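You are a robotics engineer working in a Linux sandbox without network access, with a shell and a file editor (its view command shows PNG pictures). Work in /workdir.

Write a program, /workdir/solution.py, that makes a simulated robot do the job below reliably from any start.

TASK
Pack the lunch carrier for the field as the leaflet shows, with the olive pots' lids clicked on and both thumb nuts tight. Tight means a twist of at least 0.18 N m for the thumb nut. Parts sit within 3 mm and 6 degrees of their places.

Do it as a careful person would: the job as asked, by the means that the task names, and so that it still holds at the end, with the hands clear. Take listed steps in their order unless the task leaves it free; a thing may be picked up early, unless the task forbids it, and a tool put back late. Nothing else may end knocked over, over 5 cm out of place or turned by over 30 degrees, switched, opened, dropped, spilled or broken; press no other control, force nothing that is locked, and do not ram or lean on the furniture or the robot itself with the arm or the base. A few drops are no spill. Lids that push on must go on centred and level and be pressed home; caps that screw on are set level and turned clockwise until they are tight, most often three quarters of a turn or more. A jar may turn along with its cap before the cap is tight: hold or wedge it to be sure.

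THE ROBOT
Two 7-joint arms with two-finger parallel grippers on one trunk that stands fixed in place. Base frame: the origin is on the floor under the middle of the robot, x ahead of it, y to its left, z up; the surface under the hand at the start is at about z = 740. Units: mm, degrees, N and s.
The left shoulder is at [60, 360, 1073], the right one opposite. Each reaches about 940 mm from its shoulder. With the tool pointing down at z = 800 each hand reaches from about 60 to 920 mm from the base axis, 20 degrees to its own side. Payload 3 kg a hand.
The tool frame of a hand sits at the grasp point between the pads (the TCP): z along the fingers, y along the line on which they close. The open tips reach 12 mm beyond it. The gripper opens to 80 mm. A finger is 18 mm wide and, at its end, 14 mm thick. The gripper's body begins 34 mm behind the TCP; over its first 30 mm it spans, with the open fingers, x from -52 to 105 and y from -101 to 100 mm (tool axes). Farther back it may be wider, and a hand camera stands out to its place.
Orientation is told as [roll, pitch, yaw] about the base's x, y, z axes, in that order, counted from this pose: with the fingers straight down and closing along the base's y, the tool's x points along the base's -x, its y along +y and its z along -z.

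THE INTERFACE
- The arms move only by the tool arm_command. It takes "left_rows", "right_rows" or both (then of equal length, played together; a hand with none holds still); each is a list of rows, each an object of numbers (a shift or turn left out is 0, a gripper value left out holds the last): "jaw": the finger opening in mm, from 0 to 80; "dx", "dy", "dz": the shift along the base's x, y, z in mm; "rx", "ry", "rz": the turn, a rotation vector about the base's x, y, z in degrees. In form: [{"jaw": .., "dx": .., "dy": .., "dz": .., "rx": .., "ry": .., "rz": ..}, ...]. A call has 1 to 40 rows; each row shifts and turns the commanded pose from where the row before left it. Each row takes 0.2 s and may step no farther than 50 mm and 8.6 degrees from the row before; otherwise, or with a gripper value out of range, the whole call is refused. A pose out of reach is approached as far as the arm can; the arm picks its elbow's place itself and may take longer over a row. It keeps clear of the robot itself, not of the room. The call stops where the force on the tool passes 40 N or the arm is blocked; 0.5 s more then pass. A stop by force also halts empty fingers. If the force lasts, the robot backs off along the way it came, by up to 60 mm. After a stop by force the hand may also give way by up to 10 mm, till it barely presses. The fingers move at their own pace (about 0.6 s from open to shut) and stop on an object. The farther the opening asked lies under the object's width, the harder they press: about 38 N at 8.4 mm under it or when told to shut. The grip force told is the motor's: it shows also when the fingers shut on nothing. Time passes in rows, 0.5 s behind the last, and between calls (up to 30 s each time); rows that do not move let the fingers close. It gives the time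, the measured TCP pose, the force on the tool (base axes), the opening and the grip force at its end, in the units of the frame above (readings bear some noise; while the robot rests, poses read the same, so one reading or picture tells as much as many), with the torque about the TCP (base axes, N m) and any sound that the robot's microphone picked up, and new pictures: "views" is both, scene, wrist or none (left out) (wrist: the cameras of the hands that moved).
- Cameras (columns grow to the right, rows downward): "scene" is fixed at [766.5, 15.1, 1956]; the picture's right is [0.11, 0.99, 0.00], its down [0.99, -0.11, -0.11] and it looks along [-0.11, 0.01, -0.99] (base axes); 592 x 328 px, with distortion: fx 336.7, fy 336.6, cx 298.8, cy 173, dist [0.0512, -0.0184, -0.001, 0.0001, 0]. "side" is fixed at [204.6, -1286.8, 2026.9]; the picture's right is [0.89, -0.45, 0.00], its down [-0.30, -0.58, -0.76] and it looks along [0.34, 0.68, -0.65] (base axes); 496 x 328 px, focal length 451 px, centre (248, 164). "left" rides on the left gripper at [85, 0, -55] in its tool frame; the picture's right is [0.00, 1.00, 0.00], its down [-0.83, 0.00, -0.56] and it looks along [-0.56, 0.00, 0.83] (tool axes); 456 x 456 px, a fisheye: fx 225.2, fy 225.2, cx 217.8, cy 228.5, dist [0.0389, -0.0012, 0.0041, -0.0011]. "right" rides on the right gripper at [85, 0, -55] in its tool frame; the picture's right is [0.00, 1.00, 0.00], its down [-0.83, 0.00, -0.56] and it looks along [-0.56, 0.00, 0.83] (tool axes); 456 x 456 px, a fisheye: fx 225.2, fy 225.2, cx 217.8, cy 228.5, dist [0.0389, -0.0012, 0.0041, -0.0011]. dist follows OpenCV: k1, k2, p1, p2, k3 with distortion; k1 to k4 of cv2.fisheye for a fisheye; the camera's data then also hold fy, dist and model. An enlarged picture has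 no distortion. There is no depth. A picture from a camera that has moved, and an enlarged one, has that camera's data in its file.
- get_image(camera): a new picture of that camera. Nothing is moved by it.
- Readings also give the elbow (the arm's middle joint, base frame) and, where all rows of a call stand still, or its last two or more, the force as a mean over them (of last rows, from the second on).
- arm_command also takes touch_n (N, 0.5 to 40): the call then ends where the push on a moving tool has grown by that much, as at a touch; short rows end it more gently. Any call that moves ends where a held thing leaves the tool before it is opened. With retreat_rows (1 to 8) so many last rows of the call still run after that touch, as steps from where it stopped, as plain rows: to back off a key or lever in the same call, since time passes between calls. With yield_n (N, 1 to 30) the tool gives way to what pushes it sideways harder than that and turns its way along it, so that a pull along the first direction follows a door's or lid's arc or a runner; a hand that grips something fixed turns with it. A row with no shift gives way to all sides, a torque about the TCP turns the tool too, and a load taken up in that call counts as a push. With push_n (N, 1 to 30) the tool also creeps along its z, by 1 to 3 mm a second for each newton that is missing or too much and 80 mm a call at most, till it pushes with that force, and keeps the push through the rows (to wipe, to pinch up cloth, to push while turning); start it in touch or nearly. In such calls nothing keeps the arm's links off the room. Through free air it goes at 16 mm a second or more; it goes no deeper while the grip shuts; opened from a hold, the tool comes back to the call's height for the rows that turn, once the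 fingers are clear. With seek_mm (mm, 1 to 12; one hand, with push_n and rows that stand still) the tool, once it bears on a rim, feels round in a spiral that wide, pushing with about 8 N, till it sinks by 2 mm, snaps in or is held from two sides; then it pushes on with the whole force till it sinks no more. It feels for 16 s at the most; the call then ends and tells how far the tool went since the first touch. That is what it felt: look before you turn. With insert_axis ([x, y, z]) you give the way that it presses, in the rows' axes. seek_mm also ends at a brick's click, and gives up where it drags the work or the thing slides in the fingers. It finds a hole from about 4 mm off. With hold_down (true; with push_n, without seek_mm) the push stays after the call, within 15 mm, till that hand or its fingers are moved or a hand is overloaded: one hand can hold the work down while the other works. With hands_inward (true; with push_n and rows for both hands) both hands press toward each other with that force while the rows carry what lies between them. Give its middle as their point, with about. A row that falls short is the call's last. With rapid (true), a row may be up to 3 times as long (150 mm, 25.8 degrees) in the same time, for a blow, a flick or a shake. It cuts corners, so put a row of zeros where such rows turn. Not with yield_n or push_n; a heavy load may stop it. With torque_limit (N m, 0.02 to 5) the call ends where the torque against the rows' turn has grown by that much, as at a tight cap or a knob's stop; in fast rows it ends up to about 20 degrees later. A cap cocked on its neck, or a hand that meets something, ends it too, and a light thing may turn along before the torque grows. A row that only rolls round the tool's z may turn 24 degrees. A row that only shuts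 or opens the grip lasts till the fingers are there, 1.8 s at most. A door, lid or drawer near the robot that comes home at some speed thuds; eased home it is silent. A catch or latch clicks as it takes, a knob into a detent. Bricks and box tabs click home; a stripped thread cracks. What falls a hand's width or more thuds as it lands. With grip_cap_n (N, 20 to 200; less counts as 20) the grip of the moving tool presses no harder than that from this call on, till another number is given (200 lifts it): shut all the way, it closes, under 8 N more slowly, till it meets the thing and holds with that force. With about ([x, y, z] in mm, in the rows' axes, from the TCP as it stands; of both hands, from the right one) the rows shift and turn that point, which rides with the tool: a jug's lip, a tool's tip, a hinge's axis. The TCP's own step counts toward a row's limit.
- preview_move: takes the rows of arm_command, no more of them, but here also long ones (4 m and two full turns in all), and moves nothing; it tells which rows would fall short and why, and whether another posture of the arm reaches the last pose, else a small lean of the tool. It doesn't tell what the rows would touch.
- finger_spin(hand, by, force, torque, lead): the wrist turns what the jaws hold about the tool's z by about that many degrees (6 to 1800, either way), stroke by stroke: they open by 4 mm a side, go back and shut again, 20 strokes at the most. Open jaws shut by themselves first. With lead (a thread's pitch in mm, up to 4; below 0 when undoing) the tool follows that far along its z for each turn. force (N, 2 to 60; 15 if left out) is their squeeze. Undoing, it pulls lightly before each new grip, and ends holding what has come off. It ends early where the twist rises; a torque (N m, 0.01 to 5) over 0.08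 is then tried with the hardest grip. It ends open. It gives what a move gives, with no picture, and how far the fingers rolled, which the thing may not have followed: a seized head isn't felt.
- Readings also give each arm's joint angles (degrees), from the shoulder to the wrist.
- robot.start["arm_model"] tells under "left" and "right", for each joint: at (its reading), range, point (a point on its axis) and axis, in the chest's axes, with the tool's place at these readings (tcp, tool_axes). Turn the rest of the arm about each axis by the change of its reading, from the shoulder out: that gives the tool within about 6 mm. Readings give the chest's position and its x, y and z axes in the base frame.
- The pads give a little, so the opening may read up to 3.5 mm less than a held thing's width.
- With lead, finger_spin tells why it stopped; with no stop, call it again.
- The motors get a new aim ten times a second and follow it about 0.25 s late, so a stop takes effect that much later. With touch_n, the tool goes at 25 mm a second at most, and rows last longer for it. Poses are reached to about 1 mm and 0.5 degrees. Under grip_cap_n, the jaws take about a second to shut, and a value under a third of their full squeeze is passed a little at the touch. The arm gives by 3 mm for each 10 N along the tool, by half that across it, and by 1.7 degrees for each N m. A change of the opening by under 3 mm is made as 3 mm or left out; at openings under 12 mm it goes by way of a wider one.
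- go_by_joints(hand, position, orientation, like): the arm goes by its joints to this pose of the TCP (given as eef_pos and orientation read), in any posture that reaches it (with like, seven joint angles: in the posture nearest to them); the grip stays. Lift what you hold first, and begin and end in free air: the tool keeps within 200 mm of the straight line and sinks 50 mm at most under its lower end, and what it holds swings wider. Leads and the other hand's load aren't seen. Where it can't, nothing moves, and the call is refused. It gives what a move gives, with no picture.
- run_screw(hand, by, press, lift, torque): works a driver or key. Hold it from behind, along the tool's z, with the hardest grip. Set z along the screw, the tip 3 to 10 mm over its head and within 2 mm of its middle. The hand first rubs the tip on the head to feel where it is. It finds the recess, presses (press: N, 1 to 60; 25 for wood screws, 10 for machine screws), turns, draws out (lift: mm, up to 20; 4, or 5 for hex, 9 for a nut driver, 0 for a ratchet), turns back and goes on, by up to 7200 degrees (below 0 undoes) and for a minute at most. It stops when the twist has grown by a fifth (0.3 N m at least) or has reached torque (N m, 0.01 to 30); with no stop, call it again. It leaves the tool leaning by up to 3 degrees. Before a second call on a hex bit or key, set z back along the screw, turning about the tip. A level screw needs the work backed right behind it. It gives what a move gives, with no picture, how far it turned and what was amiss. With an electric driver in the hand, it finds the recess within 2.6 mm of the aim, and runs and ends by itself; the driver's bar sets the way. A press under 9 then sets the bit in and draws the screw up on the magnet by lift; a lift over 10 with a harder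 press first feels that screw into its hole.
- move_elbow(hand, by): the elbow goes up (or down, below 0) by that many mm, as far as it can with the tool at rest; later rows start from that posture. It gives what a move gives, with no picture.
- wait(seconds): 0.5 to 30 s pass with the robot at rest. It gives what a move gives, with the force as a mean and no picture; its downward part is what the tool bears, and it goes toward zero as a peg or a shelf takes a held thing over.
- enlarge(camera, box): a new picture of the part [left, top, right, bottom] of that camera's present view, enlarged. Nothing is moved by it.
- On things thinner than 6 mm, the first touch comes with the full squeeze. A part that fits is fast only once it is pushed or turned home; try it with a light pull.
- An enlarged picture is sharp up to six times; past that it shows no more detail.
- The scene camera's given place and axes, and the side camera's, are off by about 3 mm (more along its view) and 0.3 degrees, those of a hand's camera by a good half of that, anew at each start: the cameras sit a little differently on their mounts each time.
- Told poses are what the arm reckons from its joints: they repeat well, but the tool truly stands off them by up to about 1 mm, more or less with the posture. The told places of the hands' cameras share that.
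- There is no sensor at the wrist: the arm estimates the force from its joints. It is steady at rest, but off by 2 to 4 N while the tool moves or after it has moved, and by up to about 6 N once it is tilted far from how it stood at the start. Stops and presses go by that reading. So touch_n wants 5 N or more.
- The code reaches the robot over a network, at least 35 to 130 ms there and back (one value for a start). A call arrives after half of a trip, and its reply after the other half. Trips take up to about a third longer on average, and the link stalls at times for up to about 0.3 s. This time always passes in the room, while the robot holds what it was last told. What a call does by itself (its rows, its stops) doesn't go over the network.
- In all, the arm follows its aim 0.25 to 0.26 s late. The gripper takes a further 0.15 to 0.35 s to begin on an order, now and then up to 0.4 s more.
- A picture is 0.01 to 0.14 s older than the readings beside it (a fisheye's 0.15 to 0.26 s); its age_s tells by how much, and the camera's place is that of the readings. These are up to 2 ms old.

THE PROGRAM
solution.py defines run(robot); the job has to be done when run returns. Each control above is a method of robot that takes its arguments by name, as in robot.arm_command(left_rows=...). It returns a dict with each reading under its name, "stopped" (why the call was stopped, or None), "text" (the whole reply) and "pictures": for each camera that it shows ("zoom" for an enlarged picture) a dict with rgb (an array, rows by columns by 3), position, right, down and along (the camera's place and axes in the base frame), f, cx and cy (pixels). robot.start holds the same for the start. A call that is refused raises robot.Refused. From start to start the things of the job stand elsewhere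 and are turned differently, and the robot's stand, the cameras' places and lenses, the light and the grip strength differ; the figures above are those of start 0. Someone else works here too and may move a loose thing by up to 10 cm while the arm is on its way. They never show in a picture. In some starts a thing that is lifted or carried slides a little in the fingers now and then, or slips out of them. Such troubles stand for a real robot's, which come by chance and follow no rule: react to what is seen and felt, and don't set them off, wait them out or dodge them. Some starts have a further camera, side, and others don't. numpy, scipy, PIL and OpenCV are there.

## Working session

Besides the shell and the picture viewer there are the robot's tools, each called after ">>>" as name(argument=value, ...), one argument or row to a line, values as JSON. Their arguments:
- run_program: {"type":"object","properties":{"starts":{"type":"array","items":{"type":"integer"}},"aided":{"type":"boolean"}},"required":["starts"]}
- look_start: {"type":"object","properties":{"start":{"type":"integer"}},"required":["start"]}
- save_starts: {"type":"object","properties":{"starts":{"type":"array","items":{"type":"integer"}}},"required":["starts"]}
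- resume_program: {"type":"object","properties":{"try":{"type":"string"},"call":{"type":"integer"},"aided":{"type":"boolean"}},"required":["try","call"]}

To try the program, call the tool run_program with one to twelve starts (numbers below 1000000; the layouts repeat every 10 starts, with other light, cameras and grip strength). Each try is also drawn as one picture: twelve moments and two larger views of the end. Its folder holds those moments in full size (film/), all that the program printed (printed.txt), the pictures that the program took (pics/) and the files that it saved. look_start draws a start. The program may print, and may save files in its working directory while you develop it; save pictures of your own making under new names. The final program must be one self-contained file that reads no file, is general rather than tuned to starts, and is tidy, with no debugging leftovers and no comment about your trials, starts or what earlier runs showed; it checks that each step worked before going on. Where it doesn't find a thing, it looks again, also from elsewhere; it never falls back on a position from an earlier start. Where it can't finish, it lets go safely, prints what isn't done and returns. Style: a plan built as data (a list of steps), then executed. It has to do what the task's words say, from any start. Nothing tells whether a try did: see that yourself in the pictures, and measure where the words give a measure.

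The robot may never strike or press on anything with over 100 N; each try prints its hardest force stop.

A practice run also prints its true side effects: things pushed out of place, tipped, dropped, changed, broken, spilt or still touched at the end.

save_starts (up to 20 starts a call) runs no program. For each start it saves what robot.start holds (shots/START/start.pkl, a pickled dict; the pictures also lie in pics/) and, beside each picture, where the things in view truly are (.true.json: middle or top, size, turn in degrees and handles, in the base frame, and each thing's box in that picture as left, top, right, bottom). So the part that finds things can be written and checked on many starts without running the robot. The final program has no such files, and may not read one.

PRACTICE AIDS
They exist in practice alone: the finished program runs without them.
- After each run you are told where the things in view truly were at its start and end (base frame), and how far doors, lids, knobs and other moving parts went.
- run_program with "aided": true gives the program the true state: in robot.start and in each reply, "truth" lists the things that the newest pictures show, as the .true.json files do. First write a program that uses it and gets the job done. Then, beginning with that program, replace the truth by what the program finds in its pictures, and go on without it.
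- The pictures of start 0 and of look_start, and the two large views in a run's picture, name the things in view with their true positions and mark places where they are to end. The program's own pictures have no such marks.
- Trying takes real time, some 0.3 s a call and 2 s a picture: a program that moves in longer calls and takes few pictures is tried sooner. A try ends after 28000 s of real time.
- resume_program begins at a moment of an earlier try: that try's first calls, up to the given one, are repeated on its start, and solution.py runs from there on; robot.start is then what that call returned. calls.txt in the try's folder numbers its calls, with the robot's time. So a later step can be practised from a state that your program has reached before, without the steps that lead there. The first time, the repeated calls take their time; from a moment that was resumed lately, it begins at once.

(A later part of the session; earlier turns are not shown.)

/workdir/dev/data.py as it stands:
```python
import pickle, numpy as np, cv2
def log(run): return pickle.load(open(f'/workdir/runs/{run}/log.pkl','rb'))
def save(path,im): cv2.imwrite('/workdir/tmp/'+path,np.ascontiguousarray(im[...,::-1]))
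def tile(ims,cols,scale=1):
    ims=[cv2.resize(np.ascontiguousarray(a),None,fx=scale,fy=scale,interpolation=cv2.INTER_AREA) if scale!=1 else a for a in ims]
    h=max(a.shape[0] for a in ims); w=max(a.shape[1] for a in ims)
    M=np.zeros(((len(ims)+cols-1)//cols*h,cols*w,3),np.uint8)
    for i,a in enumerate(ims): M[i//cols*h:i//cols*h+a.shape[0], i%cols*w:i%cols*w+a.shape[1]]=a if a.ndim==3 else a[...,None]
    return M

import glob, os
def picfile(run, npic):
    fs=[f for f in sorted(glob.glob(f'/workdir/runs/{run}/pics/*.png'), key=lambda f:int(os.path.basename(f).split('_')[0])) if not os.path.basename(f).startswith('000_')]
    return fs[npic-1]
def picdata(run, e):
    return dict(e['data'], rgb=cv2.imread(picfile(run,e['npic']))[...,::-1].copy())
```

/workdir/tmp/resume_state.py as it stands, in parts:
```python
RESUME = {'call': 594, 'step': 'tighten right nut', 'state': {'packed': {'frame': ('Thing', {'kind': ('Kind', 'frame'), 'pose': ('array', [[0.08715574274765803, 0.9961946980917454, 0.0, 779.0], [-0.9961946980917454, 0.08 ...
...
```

```bash
cd /workdir; sed -n 331,660p src/e_packer.py
```

```text
        rated = []
        for yaw in np.arange(0, 360 / kind.fold, 45):
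            points = places[:, None] + Thing(kind, upright((0, 0, 0), yaw)).footprint()
            room = np.min([t.room(points) for t in self.loose] + [t.room(points) - 10 for t in self.carrier_track()], axis=(0, 2))
            fine = (room > 6) & ((points[..., :2] >= low[:2]) & (points[..., :2] <= high[:2])).all((1, 2))
            rated += [(cost, upright(place, yaw)) for place, cost in zip(places[fine], (costs - room.clip(max=35))[fine])]
        return [place for _, place in sorted(rated, key=lambda r: r[0])]

    def free_place(self, arm, near, arms, grip):
        """A free pose on the table at which the hand, set to it by this grip, has room to let go of the held part."""
        kind = arm.held
        for place in self.free_poses(kind, near, arms)[:240:3]:
            with suppress(Trouble):
                return self.choose_grip(arm, kind, [(0, grip)], [(place, max(kind.jaws[2:]))])[1]
        raise Trouble(f"there is no free place for the {kind.name}")

    # Handling things

    def take(self, arm, thing, grip):
        """Grips a thing where it stands, after a last look that it is still there."""
        kind, tool = thing.kind, thing.pose @ grip
        arm.travel(tool)
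        arm.sounds = ""
        arm.jaw(thing.opening)
        arm.descend(raised(tool, 30))
        if thing in self.loose and apart(thing.place, self.doubted) > 2:
            seen = arm.measure(kind, thing.pose, 8, rigour=0.65)
            if seen is None or apart(origin(seen), thing.place) > 5.5:
                self.doubted = thing.place
                raise Trouble(f"the {kind.name} has been moved")
        arm.descend(tool)
        arm.settle(tool)
        arm.jaw(kind.jaws[1], grip_cap_n=kind.squeeze)
        if not arm.holds(kind):
            arm.jaw(thing.opening)
            raise Trouble(f"the fingers haven't got the {kind.name}")
        arm.held = kind

    def pick(self, arm, thing, grip):
        """Takes a thing to carry it; one that hangs crooked on the rods is set level."""
        self.take(arm, thing, grip)
        self.loose = [t for t in self.loose if t is not thing]
        arm.grip = grip
        if thing.kind.eared and thing.pose[2, 2] < 0.9999:
            top = thing.kind.height * UP
            arm.settle(upright(carried(thing.pose, top) - top, bearing(thing.pose[:3, 0])) @ grip)

    def carry(self, arm, place):
        """Brings the held part over a pose, as low as the things on the way allow: straight, or from the carrier's front."""
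        def lowest(tool):
            near = points[apart(points, origin(tool)) < 180]
            under = near[Thing(arm.held, tool @ inv(arm.grip)).room(near) < 10]
            levels = under[:, 2].max(initial=TABLE) + arm.grip[2, 3] + np.arange(18, 220, 10)
            return next((z for z in levels if arm.clearance(at_height(tool, z), arm.gap, near) > 6), levels[-1])

        tops = [t.footprint() + t.kind.height * UP for t in [*self.loose, *self.packed.values()]]
        points = np.concatenate([self.obstacles(), *tops])
        goal = at_height(place @ arm.grip, arm.place[2])
        front = pose((self.packed["frame"].place[0] - 130 - origin(goal)[0], 0, 0)) @ goal
        paths = [arm.path(goals, 25) for goals in ([goal], [front, goal])]
        path, heights = min(((path, maximum_filter1d([lowest(tool) for tool in path], 3)) for path in paths),
                            key=lambda choice: norm(choice[1] - TABLE - arm.grip[2, 3]))
        arm.shift(np.clip(heights[0] - arm.place[2], 5, 50) * UP)
        arm.go(*map(at_height, path, heights))

    @staticmethod
    def entry_height(kind, seat):
        """How far over its seat a part is still clear of what guides it there."""
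        if not kind.eared:
            return 25
        return TABLE + STUD_HEIGHT + 8 - (0 if kind is HANDLE else 43) - origin(seat)[2]

    def insert(self, arm, seat):
        """Lowers the held part into its seat, feeling round where it catches on the way."""
        kind = arm.held
        self.carry(arm, seat)
        arm.descend(raised(seat @ arm.grip, self.entry_height(kind, seat)))
        for shift in SEARCH:
            goal = pose(shift) @ seat @ arm.grip
            height = arm.place[2] - origin(goal)[2]
            arm.settle(raised(goal, height))
            arm.lower(height, 4)
            height = arm.place[2] - origin(goal)[2]
            if height < -2.8:
                raise Trouble(f"the {kind.name} meets nothing in its seat")
            if height < 1.8:
                return
            arm.shift(8 * UP)
        raise Trouble(f"the {kind.name} doesn't go into its seat")

    def release(self, arm):
        """Eases off, lets go and draws the fingers back. A nut stays pressed down, as it is only just on its stud."""
        kind, carried_here = arm.held, arm.grip is not None
        arm.held = arm.grip = None
        if carried_here and kind is not NUT:
            arm.shift(2 * UP)
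        arm.jaw(kind.jaws[3])
        arm.shift(-30 * arm.pose[:3, 2], step=5)
        arm.rise()

    def set_down(self, arm, near, arms=None):
        """Sets the held part down on a free place of the table."""
        kind, place = arm.held, self.free_place(arm, near, arms or [arm], arm.grip)
        self.carry(arm, place)
        arm.descend(raised(place @ arm.grip, 20))
        arm.lower(20, 12)
        self.release(arm)
        self.loose.append(Thing(kind, place))

    def stand_up(self, arm, near, arms):
        """Tips the held, fallen part well past its balance, just over the table, and lets it settle."""
        kind, grip = arm.held, arm.grip
        place = self.free_place(arm, near, arms, kind.tipped @ grip)
        self.carry(arm, place)
        arm.go(*(raised(place @ kind.tipped @ grip, height) for height in (60, 12)), step=20)
        arm.lower(12, 0)
        self.release(arm)
        arm.go(arm.overhead(place @ grip))
        self.loose.append(Thing(kind, place))

    def move_aside(self, arm, thing, near, arms):
        """Takes a thing to a free place of the table, and stands it up there if it has fallen and the grip allows."""
        kind = thing.kind
        grip, thing.pose = self.choose_grip(arm, kind, [*kind.grips, *kind.makeshifts], [(thing.pose, thing.opening)], thing)
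        self.pick(arm, thing, grip)
        if kind in FALLEN and any(grip is proper for _, proper in kind.grips):
            self.stand_up(arm, near, arms)
        else:
            self.set_down(arm, near, arms)

    def drag(self, arm, thing, way):
        """Slides a thing over what it stands on."""
        grip, facing = self.choose_grip(arm, thing.kind, thing.kind.grips, [(thing.pose, thing.opening)], thing)
        self.take(arm, Thing(thing.kind, facing), grip)
        arm.shift(way, step=4)
        self.release(arm)

    # The steps

    def survey(self, arm, step):
        """Finds the parts on the table, and the frame among them."""
        for x in LOOKOUTS:
            self.look_round(arm, x)
            frames = [t for t in self.loose if t.kind is FRAME]
            if frames:
                break
        else:
            raise Trouble("the frame is not to be found")
        frame = self.find_again(self.use(self.arms["right"]), frames[0])
        if frame is None:
            raise Trouble("the frame has been moved")
        self.first_seen = [Thing(t.kind, t.pose) for t in self.loose]
        self.loose.remove(frame)
        self.home = frame.place.copy()
        carrier = upright(frame.place, wrap(bearing(frame.pose[:3, 0]) + 90, 180) - 90)
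        self.packed = {"frame": Thing(FRAME, carrier),
                       "left stud": Thing(STUD, carrier @ pose((-STUD_OFFSET, 0, 0))),
                       "right stud": Thing(STUD, carrier @ pose((STUD_OFFSET, 0, 0)))}

    def calibrate(self, arm, step):
        """Finds how the hand's camera sits on its mount, by looking at a stud from several sides."""
        stud = self.measure_packed(arm, self.packed[step.name])
        if stud is None:
            self.look_for_carrier(arm)
            raise Trouble("the stud isn't where it should be")
        tip = carried(stud, STUD_HEIGHT * UP)
        sightings = []
        for side, distance, pitch in ((95, 90, 0), (95, 130, 30), (95, 200, 0), (180, 230, 0), (180, 90, 0),
                                      (180, 130, 30), (265, 130, 30), (265, 200, 0), (265, 90, 0)):
            arm.view(tip, distance, bearing(tip - arm.shoulder) + side * arm.sign, (pitch, 15, 30))
            picture = arm.photo(tip, 15)
            seen, score = fit([picture], STUD.outline, stud, 10)
            if score > STUD.least_fit:
                sightings.append((arm.joints, picture, carried(seen, STUD_HEIGHT * UP)))
        if len(sightings) < 6:
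            raise Trouble("the stud is not to be made out")
        arm.calibrate(sightings, tip)

    def put(self, arm, step):
        """Brings a part to its seat, and sets it right until a look shows that it sits there."""
        kind, handy, thing = step.kind, arm.shoulder + [600, 0, 0], None
        self.search(arm, kind)
        stray = self.missing(kind) and self.seek_on_carrier(arm, step)
        if stray:
            self.move_aside(arm, stray, handy, [arm])
        self.locate(arm, step.on)
        for _ in range(6):
            taker, thing = (arm, thing) if thing else self.find(arm, kind)
            grip = None
            if taker is arm and thing.kind is kind:
                with suppress(Trouble):
                    stations = [(self.seat(step), max(kind.jaws[2:])), (thing.pose, thing.opening)]
                    grip, seat, thing.pose = self.choose_grip(arm, kind, kind.grips, stations, thing)
            if grip is None:
                self.move_aside(taker, thing, handy, [arm, taker])
                thing = None
                continue
            self.pick(arm, thing, grip)
            self.insert(arm, seat)
            self.release(arm)
            thing = self.look_at_seat(arm, step)
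            if apart(thing.place, origin(self.seat(step))) < step.within or "snap" in arm.sounds:
                self.packed[step.name] = thing
                for hand in self.arms.values():
                    hand.floor = max(hand.floor, thing.place[2] + kind.height + 16)
                return
            if not self.stands_inside(step):
                break
        raise Trouble(f"the {kind.name} doesn't stay in its place")

    def seat(self, step):
        return self.packed[step.on].pose @ pose(step.at)

    def stands_inside(self, step):
        """Whether the step's part goes into a tin, and so leaves what it stands on in view."""
        return step.at[2] + step.kind.height < self.packed[step.on].kind.height

    def look_at_seat(self, arm, step):
        """The step's part as it stands in or beside its seat."""
        if self.stands_inside(step):
            self.locate(arm, step.on)
        found = self.measure_packed(arm, Thing(step.kind, self.seat(step)))
        if found is None or apart(origin(found), origin(self.seat(step))) > step.within:
            self.locate_carrier(arm)
            found = self.measure_packed(arm, Thing(step.kind, self.seat(step)))
        if found is None:
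            raise Trouble(f"the {step.kind.name} isn't in its seat")
        return Thing(step.kind, found)

    def slide(self, arm, step):
        """Slides the carrier over the table by the wall of its top tin."""
        self.locate(arm, step.name)
        goal = step.at - self.home
        way = self.home + goal * min(1, step.within / norm(goal)) - self.packed["frame"].place
        if norm(way) < 4:
            return
        for thing in list(self.loose):
            path = np.concatenate([thing.footprint() - share * way for share in (0.5, 0.75, 1)])
            if self.packed["frame"].room(path).min() < 4:
                taker = self.use(self.nearer_arm(thing))
                thing = self.find_again(taker, thing)
                if thing:
                    self.move_aside(taker, thing, thing.place, [taker])
        self.drag(self.use(arm), self.packed[step.name], way)
        self.move_carrier(pose(way))
        self.locate_carrier(arm)

    def press(self, arm, step):
        """Presses a pot's lid with the shut fingertips, harder and harder, until it snaps on."""
        lid = self.packed[step.name]
        if "snap" not in arm.sounds:
            grip, turned = self.choose_grip(arm, POT_LID, FINGERTIP_GRIPS, [(lid.pose, 0)], lid)
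            arm.travel(turned @ grip)
            arm.jaw(0, grip_cap_n=20)
            arm.descend(raised(turned @ grip, 8))
            free = arm.force[2]
            arm.lower(8, 4)
            for _ in range(12):
                if "snap" in arm.sounds or arm.force[2] - free > 30:
                    break
                arm.shift(-2.5 * UP, step=1)
            arm.shift(35 * UP)
            arm.rise()
        if "snap" not in arm.sounds:
            raise Trouble("the lid hasn't snapped on")

    def centre(self, arm, step):
        """Looks whether a closed pot still stands in its seat, and nudges it back if not."""
        lid = self.packed[step.name] = self.look_at_seat(arm, step)
        way = origin(self.seat(step)) - lid.place
        if norm(way) > step.within:
            self.drag(arm, lid, way)
            raise Trouble("the pot had been pushed off its seat")

    def tighten(self, arm, step):
        """Spins a nut down its stud until it is tight, in strokes that keep the fingers off the handle's bow."""
        nut = self.packed[step.name]
        self.locate(arm, step.name)
        bar = bearing(self.packed["frame"].pose[:3, 0])
        across = min((bar, bar + 180), key=lambda yaw: abs(arm.twist(hand_pose(nut.place, yaw))))

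        def hand(turn):
            return hand_pose(nut.place + 16.5 * UP, across + turn)

        def stroke():
            arm.go(hand(48))
            return arm.spin(96, TORQUE)

        def look():
            arm.go(hand(0), rest=3)
            found = arm.measure(NUT, nut.pose, 6, (0, 1, 2))
            if found is None:
                raise Trouble("the nut isn't between the fingers")
            nut.pose = found

        arm.travel(hand(0))
        arm.jaw(NUT.jaws[0], grip_cap_n=200)
        arm.descend(hand(0))
        look()
        for _ in range(14):
            height = nut.place[2]
            resists = any(stroke() for _ in range(3))
            look()
            if nut.place[2] < TABLE + NUT_SEAT - 3.5 and (resists or nut.place[2] > height - 0.25):
                arm.go(hand(28))    # the pads slip on the nut's corners: the tries go round till they bear on flats
                if any(arm.try_torque() > TIGHT for _ in range(7)):
                    return arm.rise()
        raise Trouble("the nut doesn't get tight")


def run(robot):
    packer = Packer(robot)
    left = list(PLAN)
    try:
        while left:
            packer.do(left[0])
            left.pop(0)
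    except Trouble as trouble:
        print(trouble)
        print("Not done:", "; ".join(f"{step.action} {step.name}" for step in left))
    for arm in packer.arms.values():
        with suppress(Trouble, robot.Refused):
            arm.park()
```

```bash
cd /workdir; cat dev/debug.py; echo ------; cat dev/inject.py; echo -----; cat dev/resume.py; echo ----; cat dev/build.sh; cat tmp/inj_cfg.py; ls runs | tail -30
```

```text
# ======================= debug layer
import pickle, time, traceback
np.set_printoptions(precision=2, suppress=True, linewidth=200)
LOG = []; TEXTS = []; STATE = dict(step="", calls=0, reply=None)
class Spy:
    def __init__(s, robot): s._r = robot; s.start = robot.start; s.Refused = robot.Refused
    def __getattr__(s, name):
        def call(**k):
            r = getattr(s._r, name)(**k); STATE["calls"] += 1; STATE["reply"] = r
            if name in ("enlarge", "get_image"): STATE["npic"] = STATE.get("npic", 0) + 1
            else:
                STATE["moves"] = STATE.get("moves", 0) + 1
                TEXTS.append(f"#{STATE['calls']} {name} " + str({a: (b if not a.endswith('rows') else (len(b), {q: round(sum(x.get(q, 0) for x in b), 1) for q in ('dx', 'dy', 'dz', 'rx', 'ry', 'rz')}, b[-1].get('jaw'))) for a, b in k.items()}) + "\n" + "\n".join("    " + l for l in r["text"].splitlines() if not l.startswith("truth")))
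            if name == "finger_spin": print(f"  #{STATE['calls']} spin {k['by']} {k['torque']} rolled", r.get("fingers rolled"), r.get("strokes"), r[k["hand"] + "_eef_pos"], r[k["hand"] + "_orientation"], r[k["hand"] + "_finger_gap"], r["clock"], r["stopped"])
            elif r.get("stopped"): print("    stop:", r["stopped"][:28], r["stopped"][28:][:60] if "changed by as much" not in r["stopped"] else "touch", [r[a + "_eef_pos"] for a in ("left", "right") if a + "_rows" in k or k.get("hand") == a], [r[a + "_wrist_force"] for a in ("left", "right") if a + "_rows" in k])
            for l in r["text"].splitlines():
                if l.startswith("heard") or "out of reach" in l: print("    " + l)
            return r
        return call
def truth_near(name_pose):
    t = (STATE["reply"] or {}).get("truth")
    if not t: return ""
    t = t["things"] if isinstance(t, dict) else t
    if not t: return ""
    o = min(t, key=lambda o: norm(np.r_[o["centre"][:2], o["foot_top_z"][0]] - origin(name_pose)))
    d = origin(name_pose) - np.r_[o["centre"][:2], o["foot_top_z"][0]]
    extra = "".join(f" || frame {f['centre'][:2]} {f['yaw']}" for f in t if f["name"] == "carrier frame" and STATE["step"].startswith("tighten"))
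    return (f" | err {d.round(1)} yaw {o['yaw']} tilt {o['tilt']}" if norm(d) < 25 else "") + extra
def label(k): return ("upturned " if k is UPTURNED_POT else "fallen " if k in FALLEN else "") + k.name
_fit = fit
def fit(pictures, outline, guess, reach, free=(0, 1), axes=None):
    found, score = _fit(pictures, outline, guess, reach, free, axes); picture = pictures[-1]
    if len(pictures) > 1 and axes is None:
        if STATE.get("best", (0, 0))[0] == (STATE["calls"], id(outline)) and score <= STATE["best"][1] + 0.005: return found, score
        STATE["best"] = ((STATE["calls"], id(outline)), score)
    name = [label(k) for k in KINDS + (STUD,) + FALLEN if k.outline[0] is outline[0]][0]
    d = inv(guess if axes is None else axes) @ found @ inv(guess) @ (guess if axes is None else axes)
    print(f"  #{STATE['calls']} p{STATE['npic']} {'pair' if len(pictures) > 1 else 'hand' if axes is not None else 'fit'} {name} {score:.2f} at {origin(found).round(1)} yaw {bearing(found[:3,0]):.1f} d {np.r_[origin(d), rotation_vector(d)][list(free)]}" + (truth_near(found) if name != "stud" else ""))
    LOG.append(dict(n=STATE["calls"], npic=STATE["npic"], step=STATE["step"], name=name, edges=len(outline), camera=picture.camera, data={k: v for k, v in picture.data.items() if k != "rgb"}, first=dict(camera=pictures[0].camera, npic=STATE["npic"] - 1, data={k: v for k, v in pictures[0].data.items() if k != "rgb"}) if len(pictures) > 1 else None, guess=guess, found=found, score=score, reach=reach, free=free, axes=axes, truth=(STATE["reply"] or {}).get("truth")))
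    return found, score
_cal = Arm.calibrate
def cal(self, sightings, point):
    _cal(self, sightings, point); print("  mount", origin(self.mount), rotation_vector(self.mount), self.zeros, len(sightings))
Arm.calibrate = cal
_carry = Packer.carry
def carry(self, arm, place):
    go = arm.go; t0 = time.process_time()
    def spy(*goals, **k):
        print(f"  carry {arm.held.name} cpu {time.process_time() - t0:.1f}", " ".join(str(int(origin(g)[2] - TABLE - arm.grip[2, 3])) for g in goals)); return go(*goals, **k)
    arm.go = spy
    try: _carry(self, arm, place)
    finally: del arm.go
Packer.carry = carry
SNAPS = []; RESUME = None; STOP_AT = None
def freeze(x):
    if isinstance(x, Kind): return ("Kind", label(x))
    if isinstance(x, Step): return ("Step", x.action, x.name)
    if isinstance(x, Thing): return ("Thing", freeze(vars(x)))
    if isinstance(x, np.ndarray): return ("array", x.tolist())
    if isinstance(x, dict): return {k: freeze(v) for k, v in x.items()}
    if isinstance(x, list): return [freeze(v) for v in x]
    return x.item() if isinstance(x, np.generic) else x
def thaw(x):
    if isinstance(x, tuple) and x:
        if x[0] == "Kind": return [k for k in KINDS + (STUD,) + FALLEN if label(k) == x[1]][0]
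        if x[0] == "Step": return [s for s in PLAN if (s.action, s.name) == x[1:]][0]
        if x[0] == "Thing": return Thing(**thaw(x[1]))
        if x[0] == "array": return np.array(x[1])
    if isinstance(x, dict): return {k: thaw(v) for k, v in x.items()}
    if isinstance(x, list): return [thaw(v) for v in x]
    return x
_init = Packer.__init__
def init(self, robot):
    if RESUME:
        STATE["calls"] = RESUME["call"]
        pics = {s: robot.get_image(camera=s) for s in ("left", "right")}
        robot.start = dict(robot.wait(seconds=0.5), arm_model=robot.start["arm_model"], pictures={s: p["pictures"][s] for s, p in pics.items()})
    _init(self, robot)
    if RESUME:
        vars(self).update(thaw(RESUME["state"]))
        for s, a in self.arms.items(): vars(a).update(thaw(RESUME["arms"][s])); a.read(robot.start)
        index = [i for i, s in enumerate(PLAN) if f"{s.action} {s.name}" == RESUME["step"]][0]
        self.first = PLAN[index]
Packer.__init__ = init
_do = Packer.do
def do(self, step):
    if getattr(self, "first", None):
        if step is not self.first: return
        self.first = None
    if STOP_AT == f"{step.action} {step.name}": raise SystemError("stopped as asked")
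    STATE["step"] = f"{step.action} {step.name}"; print(f"== {STATE['step']} (call {STATE['calls']})")
    SNAPS.append(dict(call=STATE["calls"], step=STATE["step"], index=[i for i, s in enumerate(PLAN) if s is step][0], state=freeze({k: v for k, v in vars(self).items() if k not in ("robot", "arms")}),
                      arms={a.side: freeze({k: v for k, v in vars(a).items() if k not in ("robot", "lens")}) for a in self.arms.values()}))
    return _do(self, step)
Packer.do = do
_choose = Packer.choose_grip
def choose_grip(self, arm, kind, grips, stations, skip=None):
    c = _choose(self, arm, kind, grips, stations, skip); pts = self.obstacles(skip)
    print("  grip", label(kind), [(arm.angles(p @ c[0]).round().tolist(), round(float(arm.clearance(p @ c[0], g, pts)), 1)) for p, (_, g) in zip(c[1:], stations)]); return c
Packer.choose_grip = choose_grip
_refresh = Packer.refresh
def refresh(self, arm):
    old = list(self.loose); _refresh(self, arm)
    new = [t for t in self.loose if not any(o.kind is t.kind and apart(o.place, t.place) < 15 for o in old)]
    gone = [t for t in old if not any(o.kind is t.kind and apart(o.place, t.place) < 15 for o in self.loose)]
    if new or gone: print(f"  #{STATE['calls']} new", [(label(t.kind), *t.place[:2].round().astype(int).tolist()) for t in new], "gone", [(label(t.kind), *t.place[:2].round().astype(int).tolist()) for t in gone])
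Packer.refresh = refresh
_lower = Arm.lower
def lower(self, height, beyond):
    z = self.place[2]; p = self.place.copy(); _lower(self, height, beyond); print(f"  lowered: left {height - (z - self.place[2]):.1f} side {(self.place - p)[:2]} F {self.force} gap {self.gap}")
Arm.lower = lower
_try = Arm.try_torque
def try_torque(self):
    t = _try(self); print(f"  TORQUE {t:.2f}"); return t
Arm.try_torque = try_torque
_run = run
def run(robot):
    t0 = time.time()
    import contextlib, io
    out = io.StringIO()
    with contextlib.redirect_stdout(out):
        try: _run(Spy(robot))
        except Exception: print(traceback.format_exc())
    open("dbg.txt", "w").write(out.getvalue())
    print("\n".join(l[:110] for l in out.getvalue().splitlines() if l and not l.startswith(("  ", "==")))[-200:])
    open("texts.txt", "w").write("\n".join(TEXTS))
    pickle.dump(LOG, open("log.pkl", "wb")); pickle.dump(SNAPS, open("snaps.pkl", "wb"))
    print("calls", STATE["calls"], "real", int(time.time() - t0), "clock", STATE["reply"].get("clock"))
------

# ======================= injected drops
import os
_insert = Packer.insert
INJ = {}
def insert(self, arm, seat):
    if not INJ:
        key = int(self.robot.start["pictures"]["left"]["rgb"].sum(dtype=np.int64))
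        INJ["rng"] = np.random.default_rng(int(key * 10) + SALT); INJ["on"] = key not in NATURAL; print("  key", key, INJ["on"])
    rng, kind = INJ["rng"], arm.held
    if INJ["on"] and STATE["step"] not in INJ:
        INJ[STATE["step"]] = 1
        if rng.random() < CHANCE.get(kind.name, 0.5):
            goal = seat @ arm.grip; top = arm.overhead(goal); back = unit(bearing(arm.place - origin(top)))
            if rng.random() < 0.55:
                d = rng.uniform(0, 90); arm.travel(pose(d * back) @ top); how = f"short {d:.0f}"
            else:
                h = rng.uniform(self.entry_height(kind, seat), origin(top - goal)[2]); arm.travel(goal); arm.descend(raised(goal, h)); how = f"over {h:.0f}"
            print("  INJECT", kind.name, how)
            arm.held = arm.grip = None; arm.jaw(kind.jaws[0]); self.robot.wait(seconds=1.5)
            t = self.robot.get_image(camera="scene").get("truth") or []
            print("  LANDED", [(o["centre"], o["tilt"]) for o in t if o["name"] == NAMES[kind.name] and apart(o["centre"], origin(goal)) < 170])
            raise Trouble(f"INJ {kind.name}")
    return _insert(self, arm, seat)
Packer.insert = insert
NAMES = {"frame":"carrier frame","red tin":"red lunch tin","blue tin":"blue lunch tin","cream tin":"cream lunch tin","pepper":"stuffed pepper","olive pot":"olive pot","pot lid":"olive pot lid","bread":"sesame bread ring","carrier lid":"carrier lid","handle":"carrier handle","thumb nut":"thumb nut"}
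TRIES = 4
-----
"""python3 dev/resume.py RUN 'step' ['stop at step'] -> builds solution.py that resumes there"""
import sys, pickle, os
run, step = sys.argv[1:3]
snap = [s for s in pickle.load(open(f'/workdir/runs/{run}/snaps.pkl', 'rb')) if s['step'] == step][0]
open('/workdir/tmp/resume_state.py', 'w').write(f"\nRESUME = {snap!r}\nSTOP_AT = {(sys.argv[3:] or [None])[0]!r}\n")
os.system('/workdir/dev/build.sh dev/debug.py tmp/resume_state.py ' + ' '.join(sys.argv[4:]))
print('try runs/' + run, 'call', snap['call'])
----
#!/bin/sh
cd /workdir
cat src/a_geometry.py src/b_parts.py src/c_seeing.py src/d_arm.py src/e_packer.py > dev/prog.py
cat dev/prog.py "$@" > solution.py
python3 -m py_compile solution.py && wc -l solution.py

NATURAL = [78073439, 72416927, 72855570]
SALT = 0
CHANCE = {'pepper':0.15,'olive pot':0.2,'pot lid':0.25,'red tin':0.3,'blue tin':0.35,'cream tin':0.45,'bread':0.6,'carrier lid':0.7,'handle':0.8,'thumb nut':0.9}
037_start74
037_start75
038_start76
038_start77
038_start78
038_start79
038_start80
038_start81
038_start82
038_start83
038_start84
038_start85
038_start86
038_start87
039_start77
040_start77
041_start85
042_start85
043_start77
043_start85
043_start88
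043_start89
043_start90
043_start91
043_start92
043_start93
043_start94
043_start95
043_start96
043_start97
```

```bash
cd /workdir; grep -n "== put right pot" runs/043_start85/dbg.txt; awk '/== put right pot /{f=1} f' runs/043_start85/dbg.txt | cut -c1-170 | head -50; sed -n 405,425p runs/043_start85/calls.txt | cut -c1-150
```

```text
245:== put right pot (call 396)
== put right pot (call 396)
  #398 p92 fit blue tin 0.85 at [762.2   3.1 795. ] yaw -86.0 d [ 0.03 -0.24]
  #400 p93 fit olive pot 0.64 at [ 631.2 -198.   740. ] yaw 0.0 d [-0.03  0.09]
  #400 p93 fit pot lid 0.72 at [ 598.4 -289.9  740. ] yaw 0.0 d [-0.81  0.25]
  #400 p93 fit bread 0.57 at [632.5 -86.1 740. ] yaw 0.0 d [-0.79  1.96]
  #401 p94 fit olive pot 0.89 at [ 630.7 -198.2  740. ] yaw 0.0 d [-0.57 -0.15]
  grip olive pot [([-76.0, -10.0, 0.0], 1.9), ([-85.0, -10.0, 0.0], 39.3)]
  #405 p95 fit olive pot 0.82 at [ 630.9 -197.7  740. ] yaw -85.0 d [-0.41  0.25]
  carry olive pot cpu 0.1 40 40 40 60 60 60 60 80 126 126 126 126 136 136
    stop: stopped in row 16 (right han d): the held thing left the tool; the commanded pose is now  [[762.8, -20.4, 908.5]] [[0.1, -0.7, -1.3]]
put right pot: the olive pot has left the fingers
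  #415 p96 fit handle 0.59 at [739.1 202.6 740. ] yaw -0.1 d [ 0.68 -0.89 -0.1 ]
  #415 p96 fit cream tin 0.61 at [788.9 454.1 740. ] yaw 10.3 d [2.94 2.13 0.25]
  #417 p97 fit handle 0.66 at [740.  202.5 740. ] yaw 0.1 d [0.14 0.07 0.05]
  #417 p97 fit bread 0.63 at [633.2 -85.1 740. ] yaw 0.0 d [-4.69 -9.49]
  #420 p98 fit carrier lid 0.82 at [ 800.  -394.3  740. ] yaw 0.0 d [0.72 0.82]
  #420 p98 fit pot lid 0.73 at [ 597.  -290.4  740. ] yaw 0.0 d [-0.22  0.69]
  #420 p98 fit pot lid 0.74 at [ 686.  -298.5  740. ] yaw 0.0 d [0.79 0.67]
  #420 p98 fit thumb nut 0.44 at [ 635.2 -412.3  740. ] yaw 0.0 d [-0.03  0.78]
  #420 p98 fit thumb nut 0.42 at [ 620.  -353.3  740. ] yaw 0.0 d [ 0.79 -0.2 ]
  #422 p99 fit pot lid 0.74 at [ 686.4 -298.6  740. ] yaw 0.0 d [ 0.69 -2.17]
  #422 p99 fit pot lid 0.71 at [ 597.1 -290.7  740. ] yaw 0.0 d [-0.6  -0.29]
  #422 p99 fit thumb nut 0.54 at [ 619.5 -353.5  740. ] yaw 0.0 d [-0.2  -1.13]
  #422 p99 fit bread 0.57 at [631.3 -87.  740. ] yaw 0.0 d [-2.39 -2.66]
  #422 p99 fit cream tin 0.15 at [ 780.7 -353.1  740. ] yaw 1.2 d [9.02 5.24 1.23]
  #425 p100 fit handle 0.57 at [739.1 201.9 740. ] yaw -0.1 d [ 1.42 -1.03 -0.14]
  #425 p100 fit cream tin 0.56 at [789.2 454.1 740. ] yaw 10.5 d [3.67 0.57 0.51]
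  #427 p101 fit handle 0.61 at [740.2 202.1 740. ] yaw 0.1 d [1.73 2.04 0.09]
  #427 p101 fit bread 0.62 at [632.8 -86.1 740. ] yaw 0.0 d [  0.32 -10.15]
  #430 p102 fit carrier lid 0.81 at [ 800.2 -394.6  740. ] yaw 0.0 d [3.31 0.4 ]
  #430 p102 fit pot lid 0.74 at [ 597.2 -290.6  740. ] yaw 0.0 d [0.33 0.36]
  #430 p102 fit thumb nut 0.76 at [ 618.8 -353.9  740. ] yaw 0.0 d [-0.15 -0.92]
  #430 p102 fit pot lid 0.74 at [ 686.5 -298.5  740. ] yaw 0.0 d [1.58 0.45]
  #430 p102 fit thumb nut 0.77 at [ 633.9 -412.8  740. ] yaw 0.0 d [-0.99  0.14]
  #432 p103 fit pot lid 0.74 at [ 686.7 -299.   740. ] yaw 0.0 d [ 0.65 -2.07]
  #432 p103 fit pot lid 0.73 at [ 597.6 -290.9  740. ] yaw 0.0 d [-0.5  -1.98]
  #432 p103 fit thumb nut 0.70 at [ 619.2 -354.1  740. ] yaw 0.0 d [ 1.15 -1.14]
  #432 p103 fit bread 0.55 at [631.5 -87.3 740. ] yaw 0.0 d [ 1.49 -2.33]
  #432 p103 fit cream tin 0.18 at [ 763.4 -361.7  740. ] yaw 170.7 d [-3.07 -1.82  0.74]
  #435 p104 fit handle 0.53 at [739.7 201.3 740. ] yaw -0.2 d [ 3.03 -2.15 -0.18]
  #435 p104 fit cream tin 0.53 at [790.3 453.6 740. ] yaw 9.7 d [-0.3   0.26 -6.32]
  #437 p105 fit handle 0.57 at [740.4 201.8 740. ] yaw -0.1 d [ 2.21  0.54 -0.09]
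  #437 p105 fit bread 0.63 at [633.  -87.1 740. ] yaw 0.0 d [ 2.89 -8.32]
  #440 p106 fit carrier lid 0.81 at [ 799. -394.  740.] yaw 0.0 d [ 3.86 -1.15]
  #440 p106 fit pot lid 0.73 at [ 685.4 -298.3  740. ] yaw 0.0 d [2.35 0.56]
  #440 p106 fit pot lid 0.74 at [ 596.5 -290.3  740. ] yaw 0.0 d [1.38 0.56]
  #440 p106 fit thumb nut 0.74 at [ 618.  -353.5  740. ] yaw 0.0 d [-1.13 -0.6 ]
  #440 p106 fit thumb nut 0.75 at [ 633.  -412.5  740. ] yaw 0.0 d [-0.12  0.4 ]
  #442 p107 fit pot lid 0.74 at [ 597.4 -291.3  740. ] yaw 0.0 d [ 1.62 -1.04]
  #442 p107 fit pot lid 0.73 at [ 686.3 -299.1  740. ] yaw 0.0 d [ 0.58 -0.87]
405 752.5 s enlarge
406 754.7 s arm_command
407 755.9 s arm_command
408 757.0 s arm_command
409 758.8 s arm_command
410 760.4 s arm_command
411 764.1 s arm_command
412 765.3 s arm_command
413 769.5 s arm_command
414 771.4 s arm_command
415 771.5 s get_image
416 775.1 s arm_command
417 775.1 s get_image
418 779.2 s arm_command
419 781.1 s arm_command
420 781.2 s get_image
421 785.0 s arm_command
422 785.1 s get_image
423 789.3 s arm_command
424 791.1 s arm_command
425 791.1 s get_image
```

```bash
cd /workdir; cat > tmp/x85.py <<'E'

RESUME["call"] = 412
RESUME["state"]["loose"] = [t for t in RESUME["state"]["loose"] if t[1]["kind"] != ("Kind", "olive pot")]
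TRIES = 3
E
python3 dev/resume.py 043_start85 'put right pot' "put left pot's lid" tmp/x85.py
```

```text
1522 solution.py
try runs/043_start85 call 396
```

>>> resume_program(
  try="runs/043_start85",
  call=412,
  aided=true,
)

```text
start 85: the program ran to its end; ended at 1371 s after 242 calls; force stops 0; side effects: none; picture: runs/044_start85/film.png
truly, at the start (base frame, mm): carrier frame middle [810.0, 20.0, 835.0], turned -90.0 degrees; red lunch tin middle [846.0, 258.0, 767.0], turned -85.0 degrees; stuffed pepper middle [630.0, 368.0, 759.0], turned -96.0 degrees; stuffed pepper middle [600.0, 299.0, 759.0], turned -102.0 degrees; stuffed pepper middle [692.0, 299.0, 759.0], turned -72.0 degrees; stuffed pepper middle [630.0, 137.0, 759.0], turned -48.0 degrees; blue lunch tin middle [848.0, -185.0, 767.0], turned -88.0 degrees; olive pot middle [631.0, -198.0, 754.0], turned -91.0 degrees; olive pot middle [732.0, -204.0, 754.0], turned -107.0 degrees; cream lunch tin middle [789.0, 454.0, 767.0], turned 10.0 degrees; sesame bread ring middle [660.0, -50.0, 752.0], turned -105.0 degrees; carrier lid middle [802.0, -393.0, 751.0], turned -89.0 degrees; carrier handle middle [700.0, 131.0, 761.0], turned -81.0 degrees; olive pot lid middle [599.0, -290.0, 745.0], turned -99.0 degrees; olive pot lid middle [688.0, -298.0, 745.0], turned -89.0 degrees; thumb nut middle [635.0, -412.0, 746.0], turned -109.0 degrees
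truly, at the end (base frame, mm): carrier frame middle [763.0, 3.0, 835.0], turned -86.0 degrees; red lunch tin middle [762.0, 2.0, 772.0], turned -86.0 degrees; stuffed pepper middle [738.0, -25.0, 771.0], turned -122.0 degrees; stuffed pepper middle [791.0, -21.0, 771.0], turned -54.0 degrees; blue lunch tin middle [763.0, 2.0, 822.0], turned -86.0 degrees; olive pot middle [771.0, -31.0, 826.0], turned -88.0 degrees; olive pot middle [762.0, 33.0, 816.0], turned -87.0 degrees; cream lunch tin middle [789.0, 454.0, 767.0], turned 10.0 degrees; sesame bread ring middle [633.0, -86.0, 752.0], turned -104.0 degrees; carrier lid middle [802.0, -393.0, 751.0], turned -89.0 degrees; carrier handle middle [740.0, 202.0, 761.0], turned 0.0 degrees; olive pot lid middle [599.0, -290.0, 745.0], turned -99.0 degrees; olive pot lid middle [688.0, -298.0, 745.0], turned -89.0 degrees; thumb nut middle [635.0, -412.0, 746.0], turned -109.0 degrees; thumb nut middle [620.0, -353.0, 746.0], turned -85.0 degrees
e found
put right pot: there is no room to handle the olive pot
gave up on: put right pot
Not done: put right pot; put left pot's lid; press left pot's lid; put right pot's lid; press right pot's lid;
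calls 654 real 694 clock 1370.5
```

```bash
cd /workdir; grep -v " fit " runs/044_start85/dbg.txt | cut -c1-190 | head -70; cat dev/show.py dev/raw.py
```

```text
== put right pot (call 415)
  #461 p21 pair olive pot 0.16 at [719.   24.  815.9] yaw -86.0 d [15.37 -2.13 13.89]
  #461 p21 pair olive pot 0.26 at [754.5  28.5 794.7] yaw -86.0 d [13.3  13.56 -7.35] | err [-7.5 -4.5 -7.3] yaw -87.0 tilt 0
  #461 p21 pair olive pot 0.81 at [761.6  32.8 801. ] yaw -86.0 d [ 9.54  1.01 -0.96] | err [-0.4 -0.2 -1. ] yaw -87.0 tilt 0
  #467 p24 pair olive pot 0.26 at [760.8 -28.9 780. ] yaw -86.0 d [ 3.69 -1.62 -9.53] | err [-10.2   2.1 -21. ] yaw -88.0 tilt 90
  #467 p24 pair olive pot 0.24 at [763.7 -23.7 789.8] yaw -85.5 d [-2.83  2.3   9.71  2.66  5.53] | err [ -7.3   7.3 -11.2] yaw -88.0 tilt 90
  #467 p24 pair olive pot 0.25 at [766.8 -28.7 786.8] yaw -86.2 d [ 3.63 -1.47 -3.05 10.29 -4.56] | err [ -4.2   2.3 -14.2] yaw -88.0 tilt 90
  #467 p24 pair olive pot 0.28 at [769.  -29.9 787.6] yaw -87.5 d [-0.49 -0.62  0.05  7.38 -4.82] | err [ -2.    1.1 -13.4] yaw -88.0 tilt 90
  #467 p24 pair fallen olive pot 0.15 at [734.9  38.1 802. ] yaw -92.0 d [ 2.39 14.73 -6.02]
  #467 p24 pair fallen olive pot 0.20 at [733.6  37.2 802. ] yaw -55.1 d [9.47 9.98 0.88]
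  #467 p24 pair fallen olive pot 0.21 at [757.7  32.5 802. ] yaw -71.1 d [ 9.62 17.08 14.9 ] | err [-4.3 -0.5  0. ] yaw -87.0 tilt 0
  #467 p24 pair fallen olive pot 0.23 at [758.1  39.2 802. ] yaw -18.3 d [16.99  6.42  7.64] | err [-3.9  6.2  0. ] yaw -87.0 tilt 0
  #467 p24 pair fallen olive pot 0.25 at [758.3  35.4 802. ] yaw 53.0 d [ 12.15 -14.8   18.97] | err [-3.7  2.4  0. ] yaw -87.0 tilt 0
  #467 p24 pair fallen olive pot 0.25 at [772.8  44.1 780. ] yaw 64.5 d [  7.27 -10.72   0.51]
  #467 p24 pair fallen olive pot 0.30 at [769.   42.8 780. ] yaw 78.7 d [-5.59  9.38 14.65]
  #467 p24 pair fallen olive pot 0.46 at [770.7 -30.6 802. ] yaw 2.3 d [  5.6  -13.41  -1.71] | err [-0.3  0.4  1. ] yaw -88.0 tilt 90
  #473 p27 pair fallen olive pot 0.46 at [770.5 -31.1 800.7] yaw 2.3 d [-0.23 -0.45 -1.26] | err [-0.5 -0.1 -0.3] yaw -88.0 tilt 90
  #473 p27 pair fallen olive pot 0.47 at [771.  -31.  798.9] yaw 1.7 d [ 0.47  0.02 -1.82 -0.58] | err [-0.  -0.  -2.1] yaw -88.0 tilt 90
  #473 p27 pair fallen olive pot 0.48 at [770.6 -31.1 800.5] yaw 2.1 d [-0.4  -0.04  1.56  0.39] | err [-0.4 -0.1 -0.5] yaw -88.0 tilt 90
  #473 p27 pair fallen olive pot 0.47 at [770.5 -31.1 800.7] yaw 2.2 d [-0.05  0.02  0.22  0.07] | err [-0.5 -0.1 -0.3] yaw -88.0 tilt 90
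  #473 p27 pair upturned olive pot 0.15 at [736.9  33.1 816.1] yaw -86.0 d [ 7.48 16.35 14.05]
  #473 p27 pair upturned olive pot 0.37 at [758.9  31.8 795.8] yaw -86.0 d [10.39 18.22 -6.21] | err [-3.1 -1.2 -6.2] yaw -87.0 tilt 0
  #473 p27 pair upturned olive pot 0.50 at [762.4  33.7 798.8] yaw -86.0 d [ 8.73  1.85 -3.24] | err [ 0.4  0.7 -3.2] yaw -87.0 tilt 0
  #473 p27 pair upturned olive pot 0.55 at [762.4  32.6 797.9] yaw -86.0 d [  9.81 -18.2   -4.14] | err [ 0.4 -0.4 -4.1] yaw -87.0 tilt 0
  #479 p30 pair upturned olive pot 0.28 at [763.2 -27.5 780.8] yaw -86.0 d [-3.45  1.38 -2.1 ] | err [ -7.8   3.5 -20.2] yaw -88.0 tilt 90
  #479 p30 pair upturned olive pot 0.23 at [767.6 -31.  787. ] yaw -82.7 d [3.89 4.18 6.19 3.26] | err [ -3.4  -0.  -14. ] yaw -88.0 tilt 90
  #479 p30 pair upturned olive pot 0.29 at [763.3 -29.1 784.9] yaw -75.0 d [-2.48 -4.06 -2.13  7.7 ] | err [ -7.7   1.9 -16.1] yaw -88.0 tilt 90
  #479 p30 pair upturned olive pot 0.29 at [763.4 -27.5 787.2] yaw -74.9 d [-1.54  0.55  2.33  0.07] | err [ -7.6   3.5 -13.8] yaw -88.0 tilt 90
put right pot: there is no room to handle the olive pot
  #525 p49 pair olive pot 0.17 at [732.2  30.6 802.4] yaw -86.0 d [ 9.64 11.51  0.41]
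  #525 p49 pair olive pot 0.19 at [746.4  49.5 806.8] yaw -86.0 d [-8.15  7.02  4.81] | err [-15.6  16.5   4.8] yaw -87.0 tilt 0
  #525 p49 pair olive pot 0.28 at [754.   28.5 795. ] yaw -86.0 d [13.27 13.15 15.01] | err [-8.  -4.5 -7. ] yaw -87.0 tilt 0
  #525 p49 pair olive pot 0.81 at [761.3  32.9 800.9] yaw -86.0 d [ 9.47  0.7  -1.06] | err [-0.7 -0.1 -1.1] yaw -87.0 tilt 0
  #531 p52 pair olive pot 0.22 at [757.6 -29.  814.1] yaw -86.0 d [ 3.91  3.28 -3.34] | err [-13.4   2.   13.1] yaw -88.0 tilt 90
  #531 p52 pair olive pot 0.22 at [752.  -14.9 822. ] yaw -88.0 d [ -8.39   3.67   5.4  -21.74  16.22]
  #531 p52 pair olive pot 0.21 at [761.2 -13.  826.6] yaw -86.0 d [-6.05  2.54  6.53 11.62 -8.35]
  #531 p52 pair olive pot 0.20 at [763.   -9.9 829.6] yaw -86.5 d [-1.74 -0.08  2.74  4.1   4.09]
  #531 p52 pair fallen olive pot 0.16 at [733.3  31.5 802. ] yaw -96.6 d [  8.84  12.7  -10.63]
  #531 p52 pair fallen olive pot 0.19 at [736.4  39.3 802. ] yaw -55.4 d [ 9.29 13.45  0.59]
  #531 p52 pair fallen olive pot 0.20 at [749.1  35.8 802. ] yaw -49.3 d [9.29 4.73 6.64] | err [-12.9   2.8   0. ] yaw -87.0 tilt 0
  #531 p52 pair fallen olive pot 0.23 at [757.8  39.1 802. ] yaw -18.8 d [16.8   6.21  7.15] | err [-4.2  6.1  0. ] yaw -87.0 tilt 0
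  #531 p52 pair fallen olive pot 0.23 at [754.8  37.2 802. ] yaw 21.5 d [14.49 -4.71 17.43] | err [-7.2  4.2  0. ] yaw -87.0 tilt 0
  #531 p52 pair fallen olive pot 0.24 at [757.3  34.2 780. ] yaw -43.4 d [15.2  10.64 12.57] | err [ -4.7   1.2 -22. ] yaw -87.0 tilt 0
  #531 p52 pair fallen olive pot 0.26 at [757.7  41.6 780. ] yaw 84.0 d [  8.44 -15.56  19.95] | err [ -4.3   8.6 -22. ] yaw -87.0 tilt 0
  #531 p52 pair fallen olive pot 0.28 at [771.   42.6 780. ] yaw 74.2 d [ 5.11 -9.8  10.19]
  #531 p52 pair fallen olive pot 0.29 at [768.9  42.6 780. ] yaw 78.3 d [-5.76  9.37 14.29] | err [  6.9   9.6 -22. ] yaw -87.0 tilt 0
  #531 p52 pair fallen olive pot 0.47 at [770.4 -30.5 802. ] yaw 2.2 d [  5.29 -13.27  -1.85] | err [-0.6  0.5  1. ] yaw -88.0 tilt 90
  #537 p55 pair fallen olive pot 0.50 at [770.9 -31.  799.1] yaw 2.2 d [ 0.47 -0.61 -2.91] | err [-0.1 -0.  -1.9] yaw -88.0 tilt 90
  #537 p55 pair fallen olive pot 0.28 at [772.4 -37.7 805.4] yaw 5.6 d [ 1.26 -6.67  6.32  3.44] | err [ 1.4 -6.7  4.4] yaw -88.0 tilt 90
  #537 p55 pair fallen olive pot 0.25 at [771.4 -37.1 807.1] yaw 3.2 d [-0.9   0.69  1.65 -2.37] | err [ 0.4 -6.1  6.1] yaw -88.0 tilt 90
  #537 p55 pair fallen olive pot 0.31 at [771.4 -37.1 802.6] yaw 2.9 d [-0.03 -0.05 -4.44 -0.38] | err [ 0.4 -6.1  1.6] yaw -88.0 tilt 90
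  #537 p55 pair upturned olive pot 0.16 at [737.2  33.9 815.2] yaw -86.0 d [ 6.71 16.73 13.2 ]
  #537 p55 pair upturned olive pot 0.38 at [759.   31.8 792.8] yaw -86.0 d [10.41 18.33 -9.23] | err [-3.  -1.2 -9.2] yaw -87.0 tilt 0
  #537 p55 pair upturned olive pot 0.54 at [762.   33.8 797.9] yaw -86.0 d [ 8.62  1.48 -4.1 ] | err [ 0.   0.8 -4.1] yaw -87.0 tilt 0
  #543 p58 pair upturned olive pot 0.27 at [763.4 -31.3 787.1] yaw -86.0 d [0.74 1.52 3.32] | err [ -7.6  -0.3 -13.9] yaw -88.0 tilt 90
  #543 p58 pair upturned olive pot 0.24 at [768.3 -33.7 794.8] yaw -86.2 d [ 2.76  4.72  7.78 -0.25] | err [-2.7 -2.7 -6.2] yaw -88.0 tilt 90
  #543 p58 pair upturned olive pot 0.31 at [763.4 -31.  788.8] yaw -96.5 d [ -2.97  -4.72  -6.08 -10.24] | err [ -7.6  -0.  -12.2] yaw -88.0 tilt 90
  #543 p58 pair upturned olive pot 0.29 at [763.4 -31.  788.6] yaw -96.2 d [-0.09 -0.04 -0.11  0.24] | err [ -7.6   0.  -12.4] yaw -88.0 tilt 90
put right pot: no olive pot is to be found
  #635 p96 pair olive pot 0.16 at [719.4  24.8 816.3] yaw -86.0 d [14.67 -1.61 14.29]
  #635 p96 pair olive pot 0.17 at [722.1  49.  782.7] yaw -86.0 d [-9.33  2.83  2.72]
  #635 p96 pair olive pot 0.28 at [752.5  29.1 803. ] yaw -86.0 d [12.63 11.76  0.98] | err [-9.5 -3.9  1. ] yaw -87.0 tilt 0
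  #635 p96 pair olive pot 0.81 at [761.5  32.7 801.3] yaw -86.0 d [ 9.67  1.01 -0.68] | err [-0.5 -0.3 -0.7] yaw -87.0 tilt 0
  #641 p99 pair olive pot 0.23 at [784.8  38.7 806.8] yaw -86.0 d [-2.84  2.13  7.95] | err [22.8  5.7  4.8] yaw -87.0 tilt 0
  #641 p99 pair olive pot 0.25 at [782.9  50.2 814.2] yaw -84.0 d [-2.49 -2.68  5.41  4.43 23.92]
  #641 p99 pair olive pot 0.24 at [783.7  46.9 813.8] yaw -84.6 d [ -1.23   1.41   0.42  -2.12 -11.65]
  #641 p99 pair olive pot 0.25 at [783.8  46.2 814.2] yaw -84.2 d [ 2.18 -1.6   0.5   4.16  4.05]
  #641 p99 pair fallen olive pot 0.16 at [735.6  39.2 802. ] yaw -95.2 d [ 1.37 15.55 -9.22]
  #641 p99 pair fallen olive pot 0.19 at [737.2  39.4 802. ] yaw -57.1 d [ 9.73 14.18 -1.09]
  #641 p99 pair fallen olive pot 0.22 at [752.3  37.  802. ] yaw -24.6 d [12.83  1.92  1.4 ] | err [-9.7  4.   0. ] yaw -87.0 tilt 0
import sys; sys.path.insert(0,'/workdir/dev')
from data import *; from prog import *
KN={k.name:k for k in KINDS+(STUD,FALLEN_HANDLE)}
def draw(run,e,poses=None,size=360):
    d=picdata(run,e); P=Picture(d,e['camera']); a=d['rgb'].copy(); s=size/a.shape[0]; a=cv2.resize(a,None,fx=s,fy=s,interpolation=cv2.INTER_AREA)
    for T,col in poses or ((e['guess'],(0,255,255)),(e['found'],(255,0,0))):
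        for _,c,pts in KN[e['name']].outline[:e['edges']]:
            ed,_=silhouette(carried(T,pts),P.eye,c//2)
            for p in P.project(ed): cv2.circle(a,tuple(((p+0.5)*s-0.5).round().astype(int).tolist()),1 if col==(255,0,0) else 0,col,-1)
    cv2.putText(a,f"p{e['npic']} {e['score']:.2f}",(3,14),0,0.5,(255,255,0),1)
    return a
if __name__=='__main__':
    run=sys.argv[1]; cols=int(sys.argv[2]); size=int(sys.argv[3]); L={e['npic']:e for e in log(run)}
    save('m.png',tile([draw(run,L[int(n)],size=size) for n in sys.argv[4:]],cols))
import sys,json; sys.path.insert(0,'/workdir/dev')
from data import *
def load(run,n):
    f=picfile(run,n); d=json.load(open(f[:-4]+'.json')); d['rgb']=cv2.imread(f)[...,::-1].copy(); return d
if __name__=='__main__':
    cols,size=int(sys.argv[1]),int(sys.argv[2]); ims=[]
    for a in sys.argv[3:]:
        if 'start' in a: run=a; continue
        im=cv2.imread(picfile(run,int(a)))[...,::-1]; s=size/im.shape[0]; im=cv2.resize(im,None,fx=s,fy=s,interpolation=cv2.INTER_AREA); cv2.putText(im,run[-2:]+':'+a,(3,14),0,0.5,(255,255,0),1); ims.append(im)
    save('m.png',tile(ims,cols))
```

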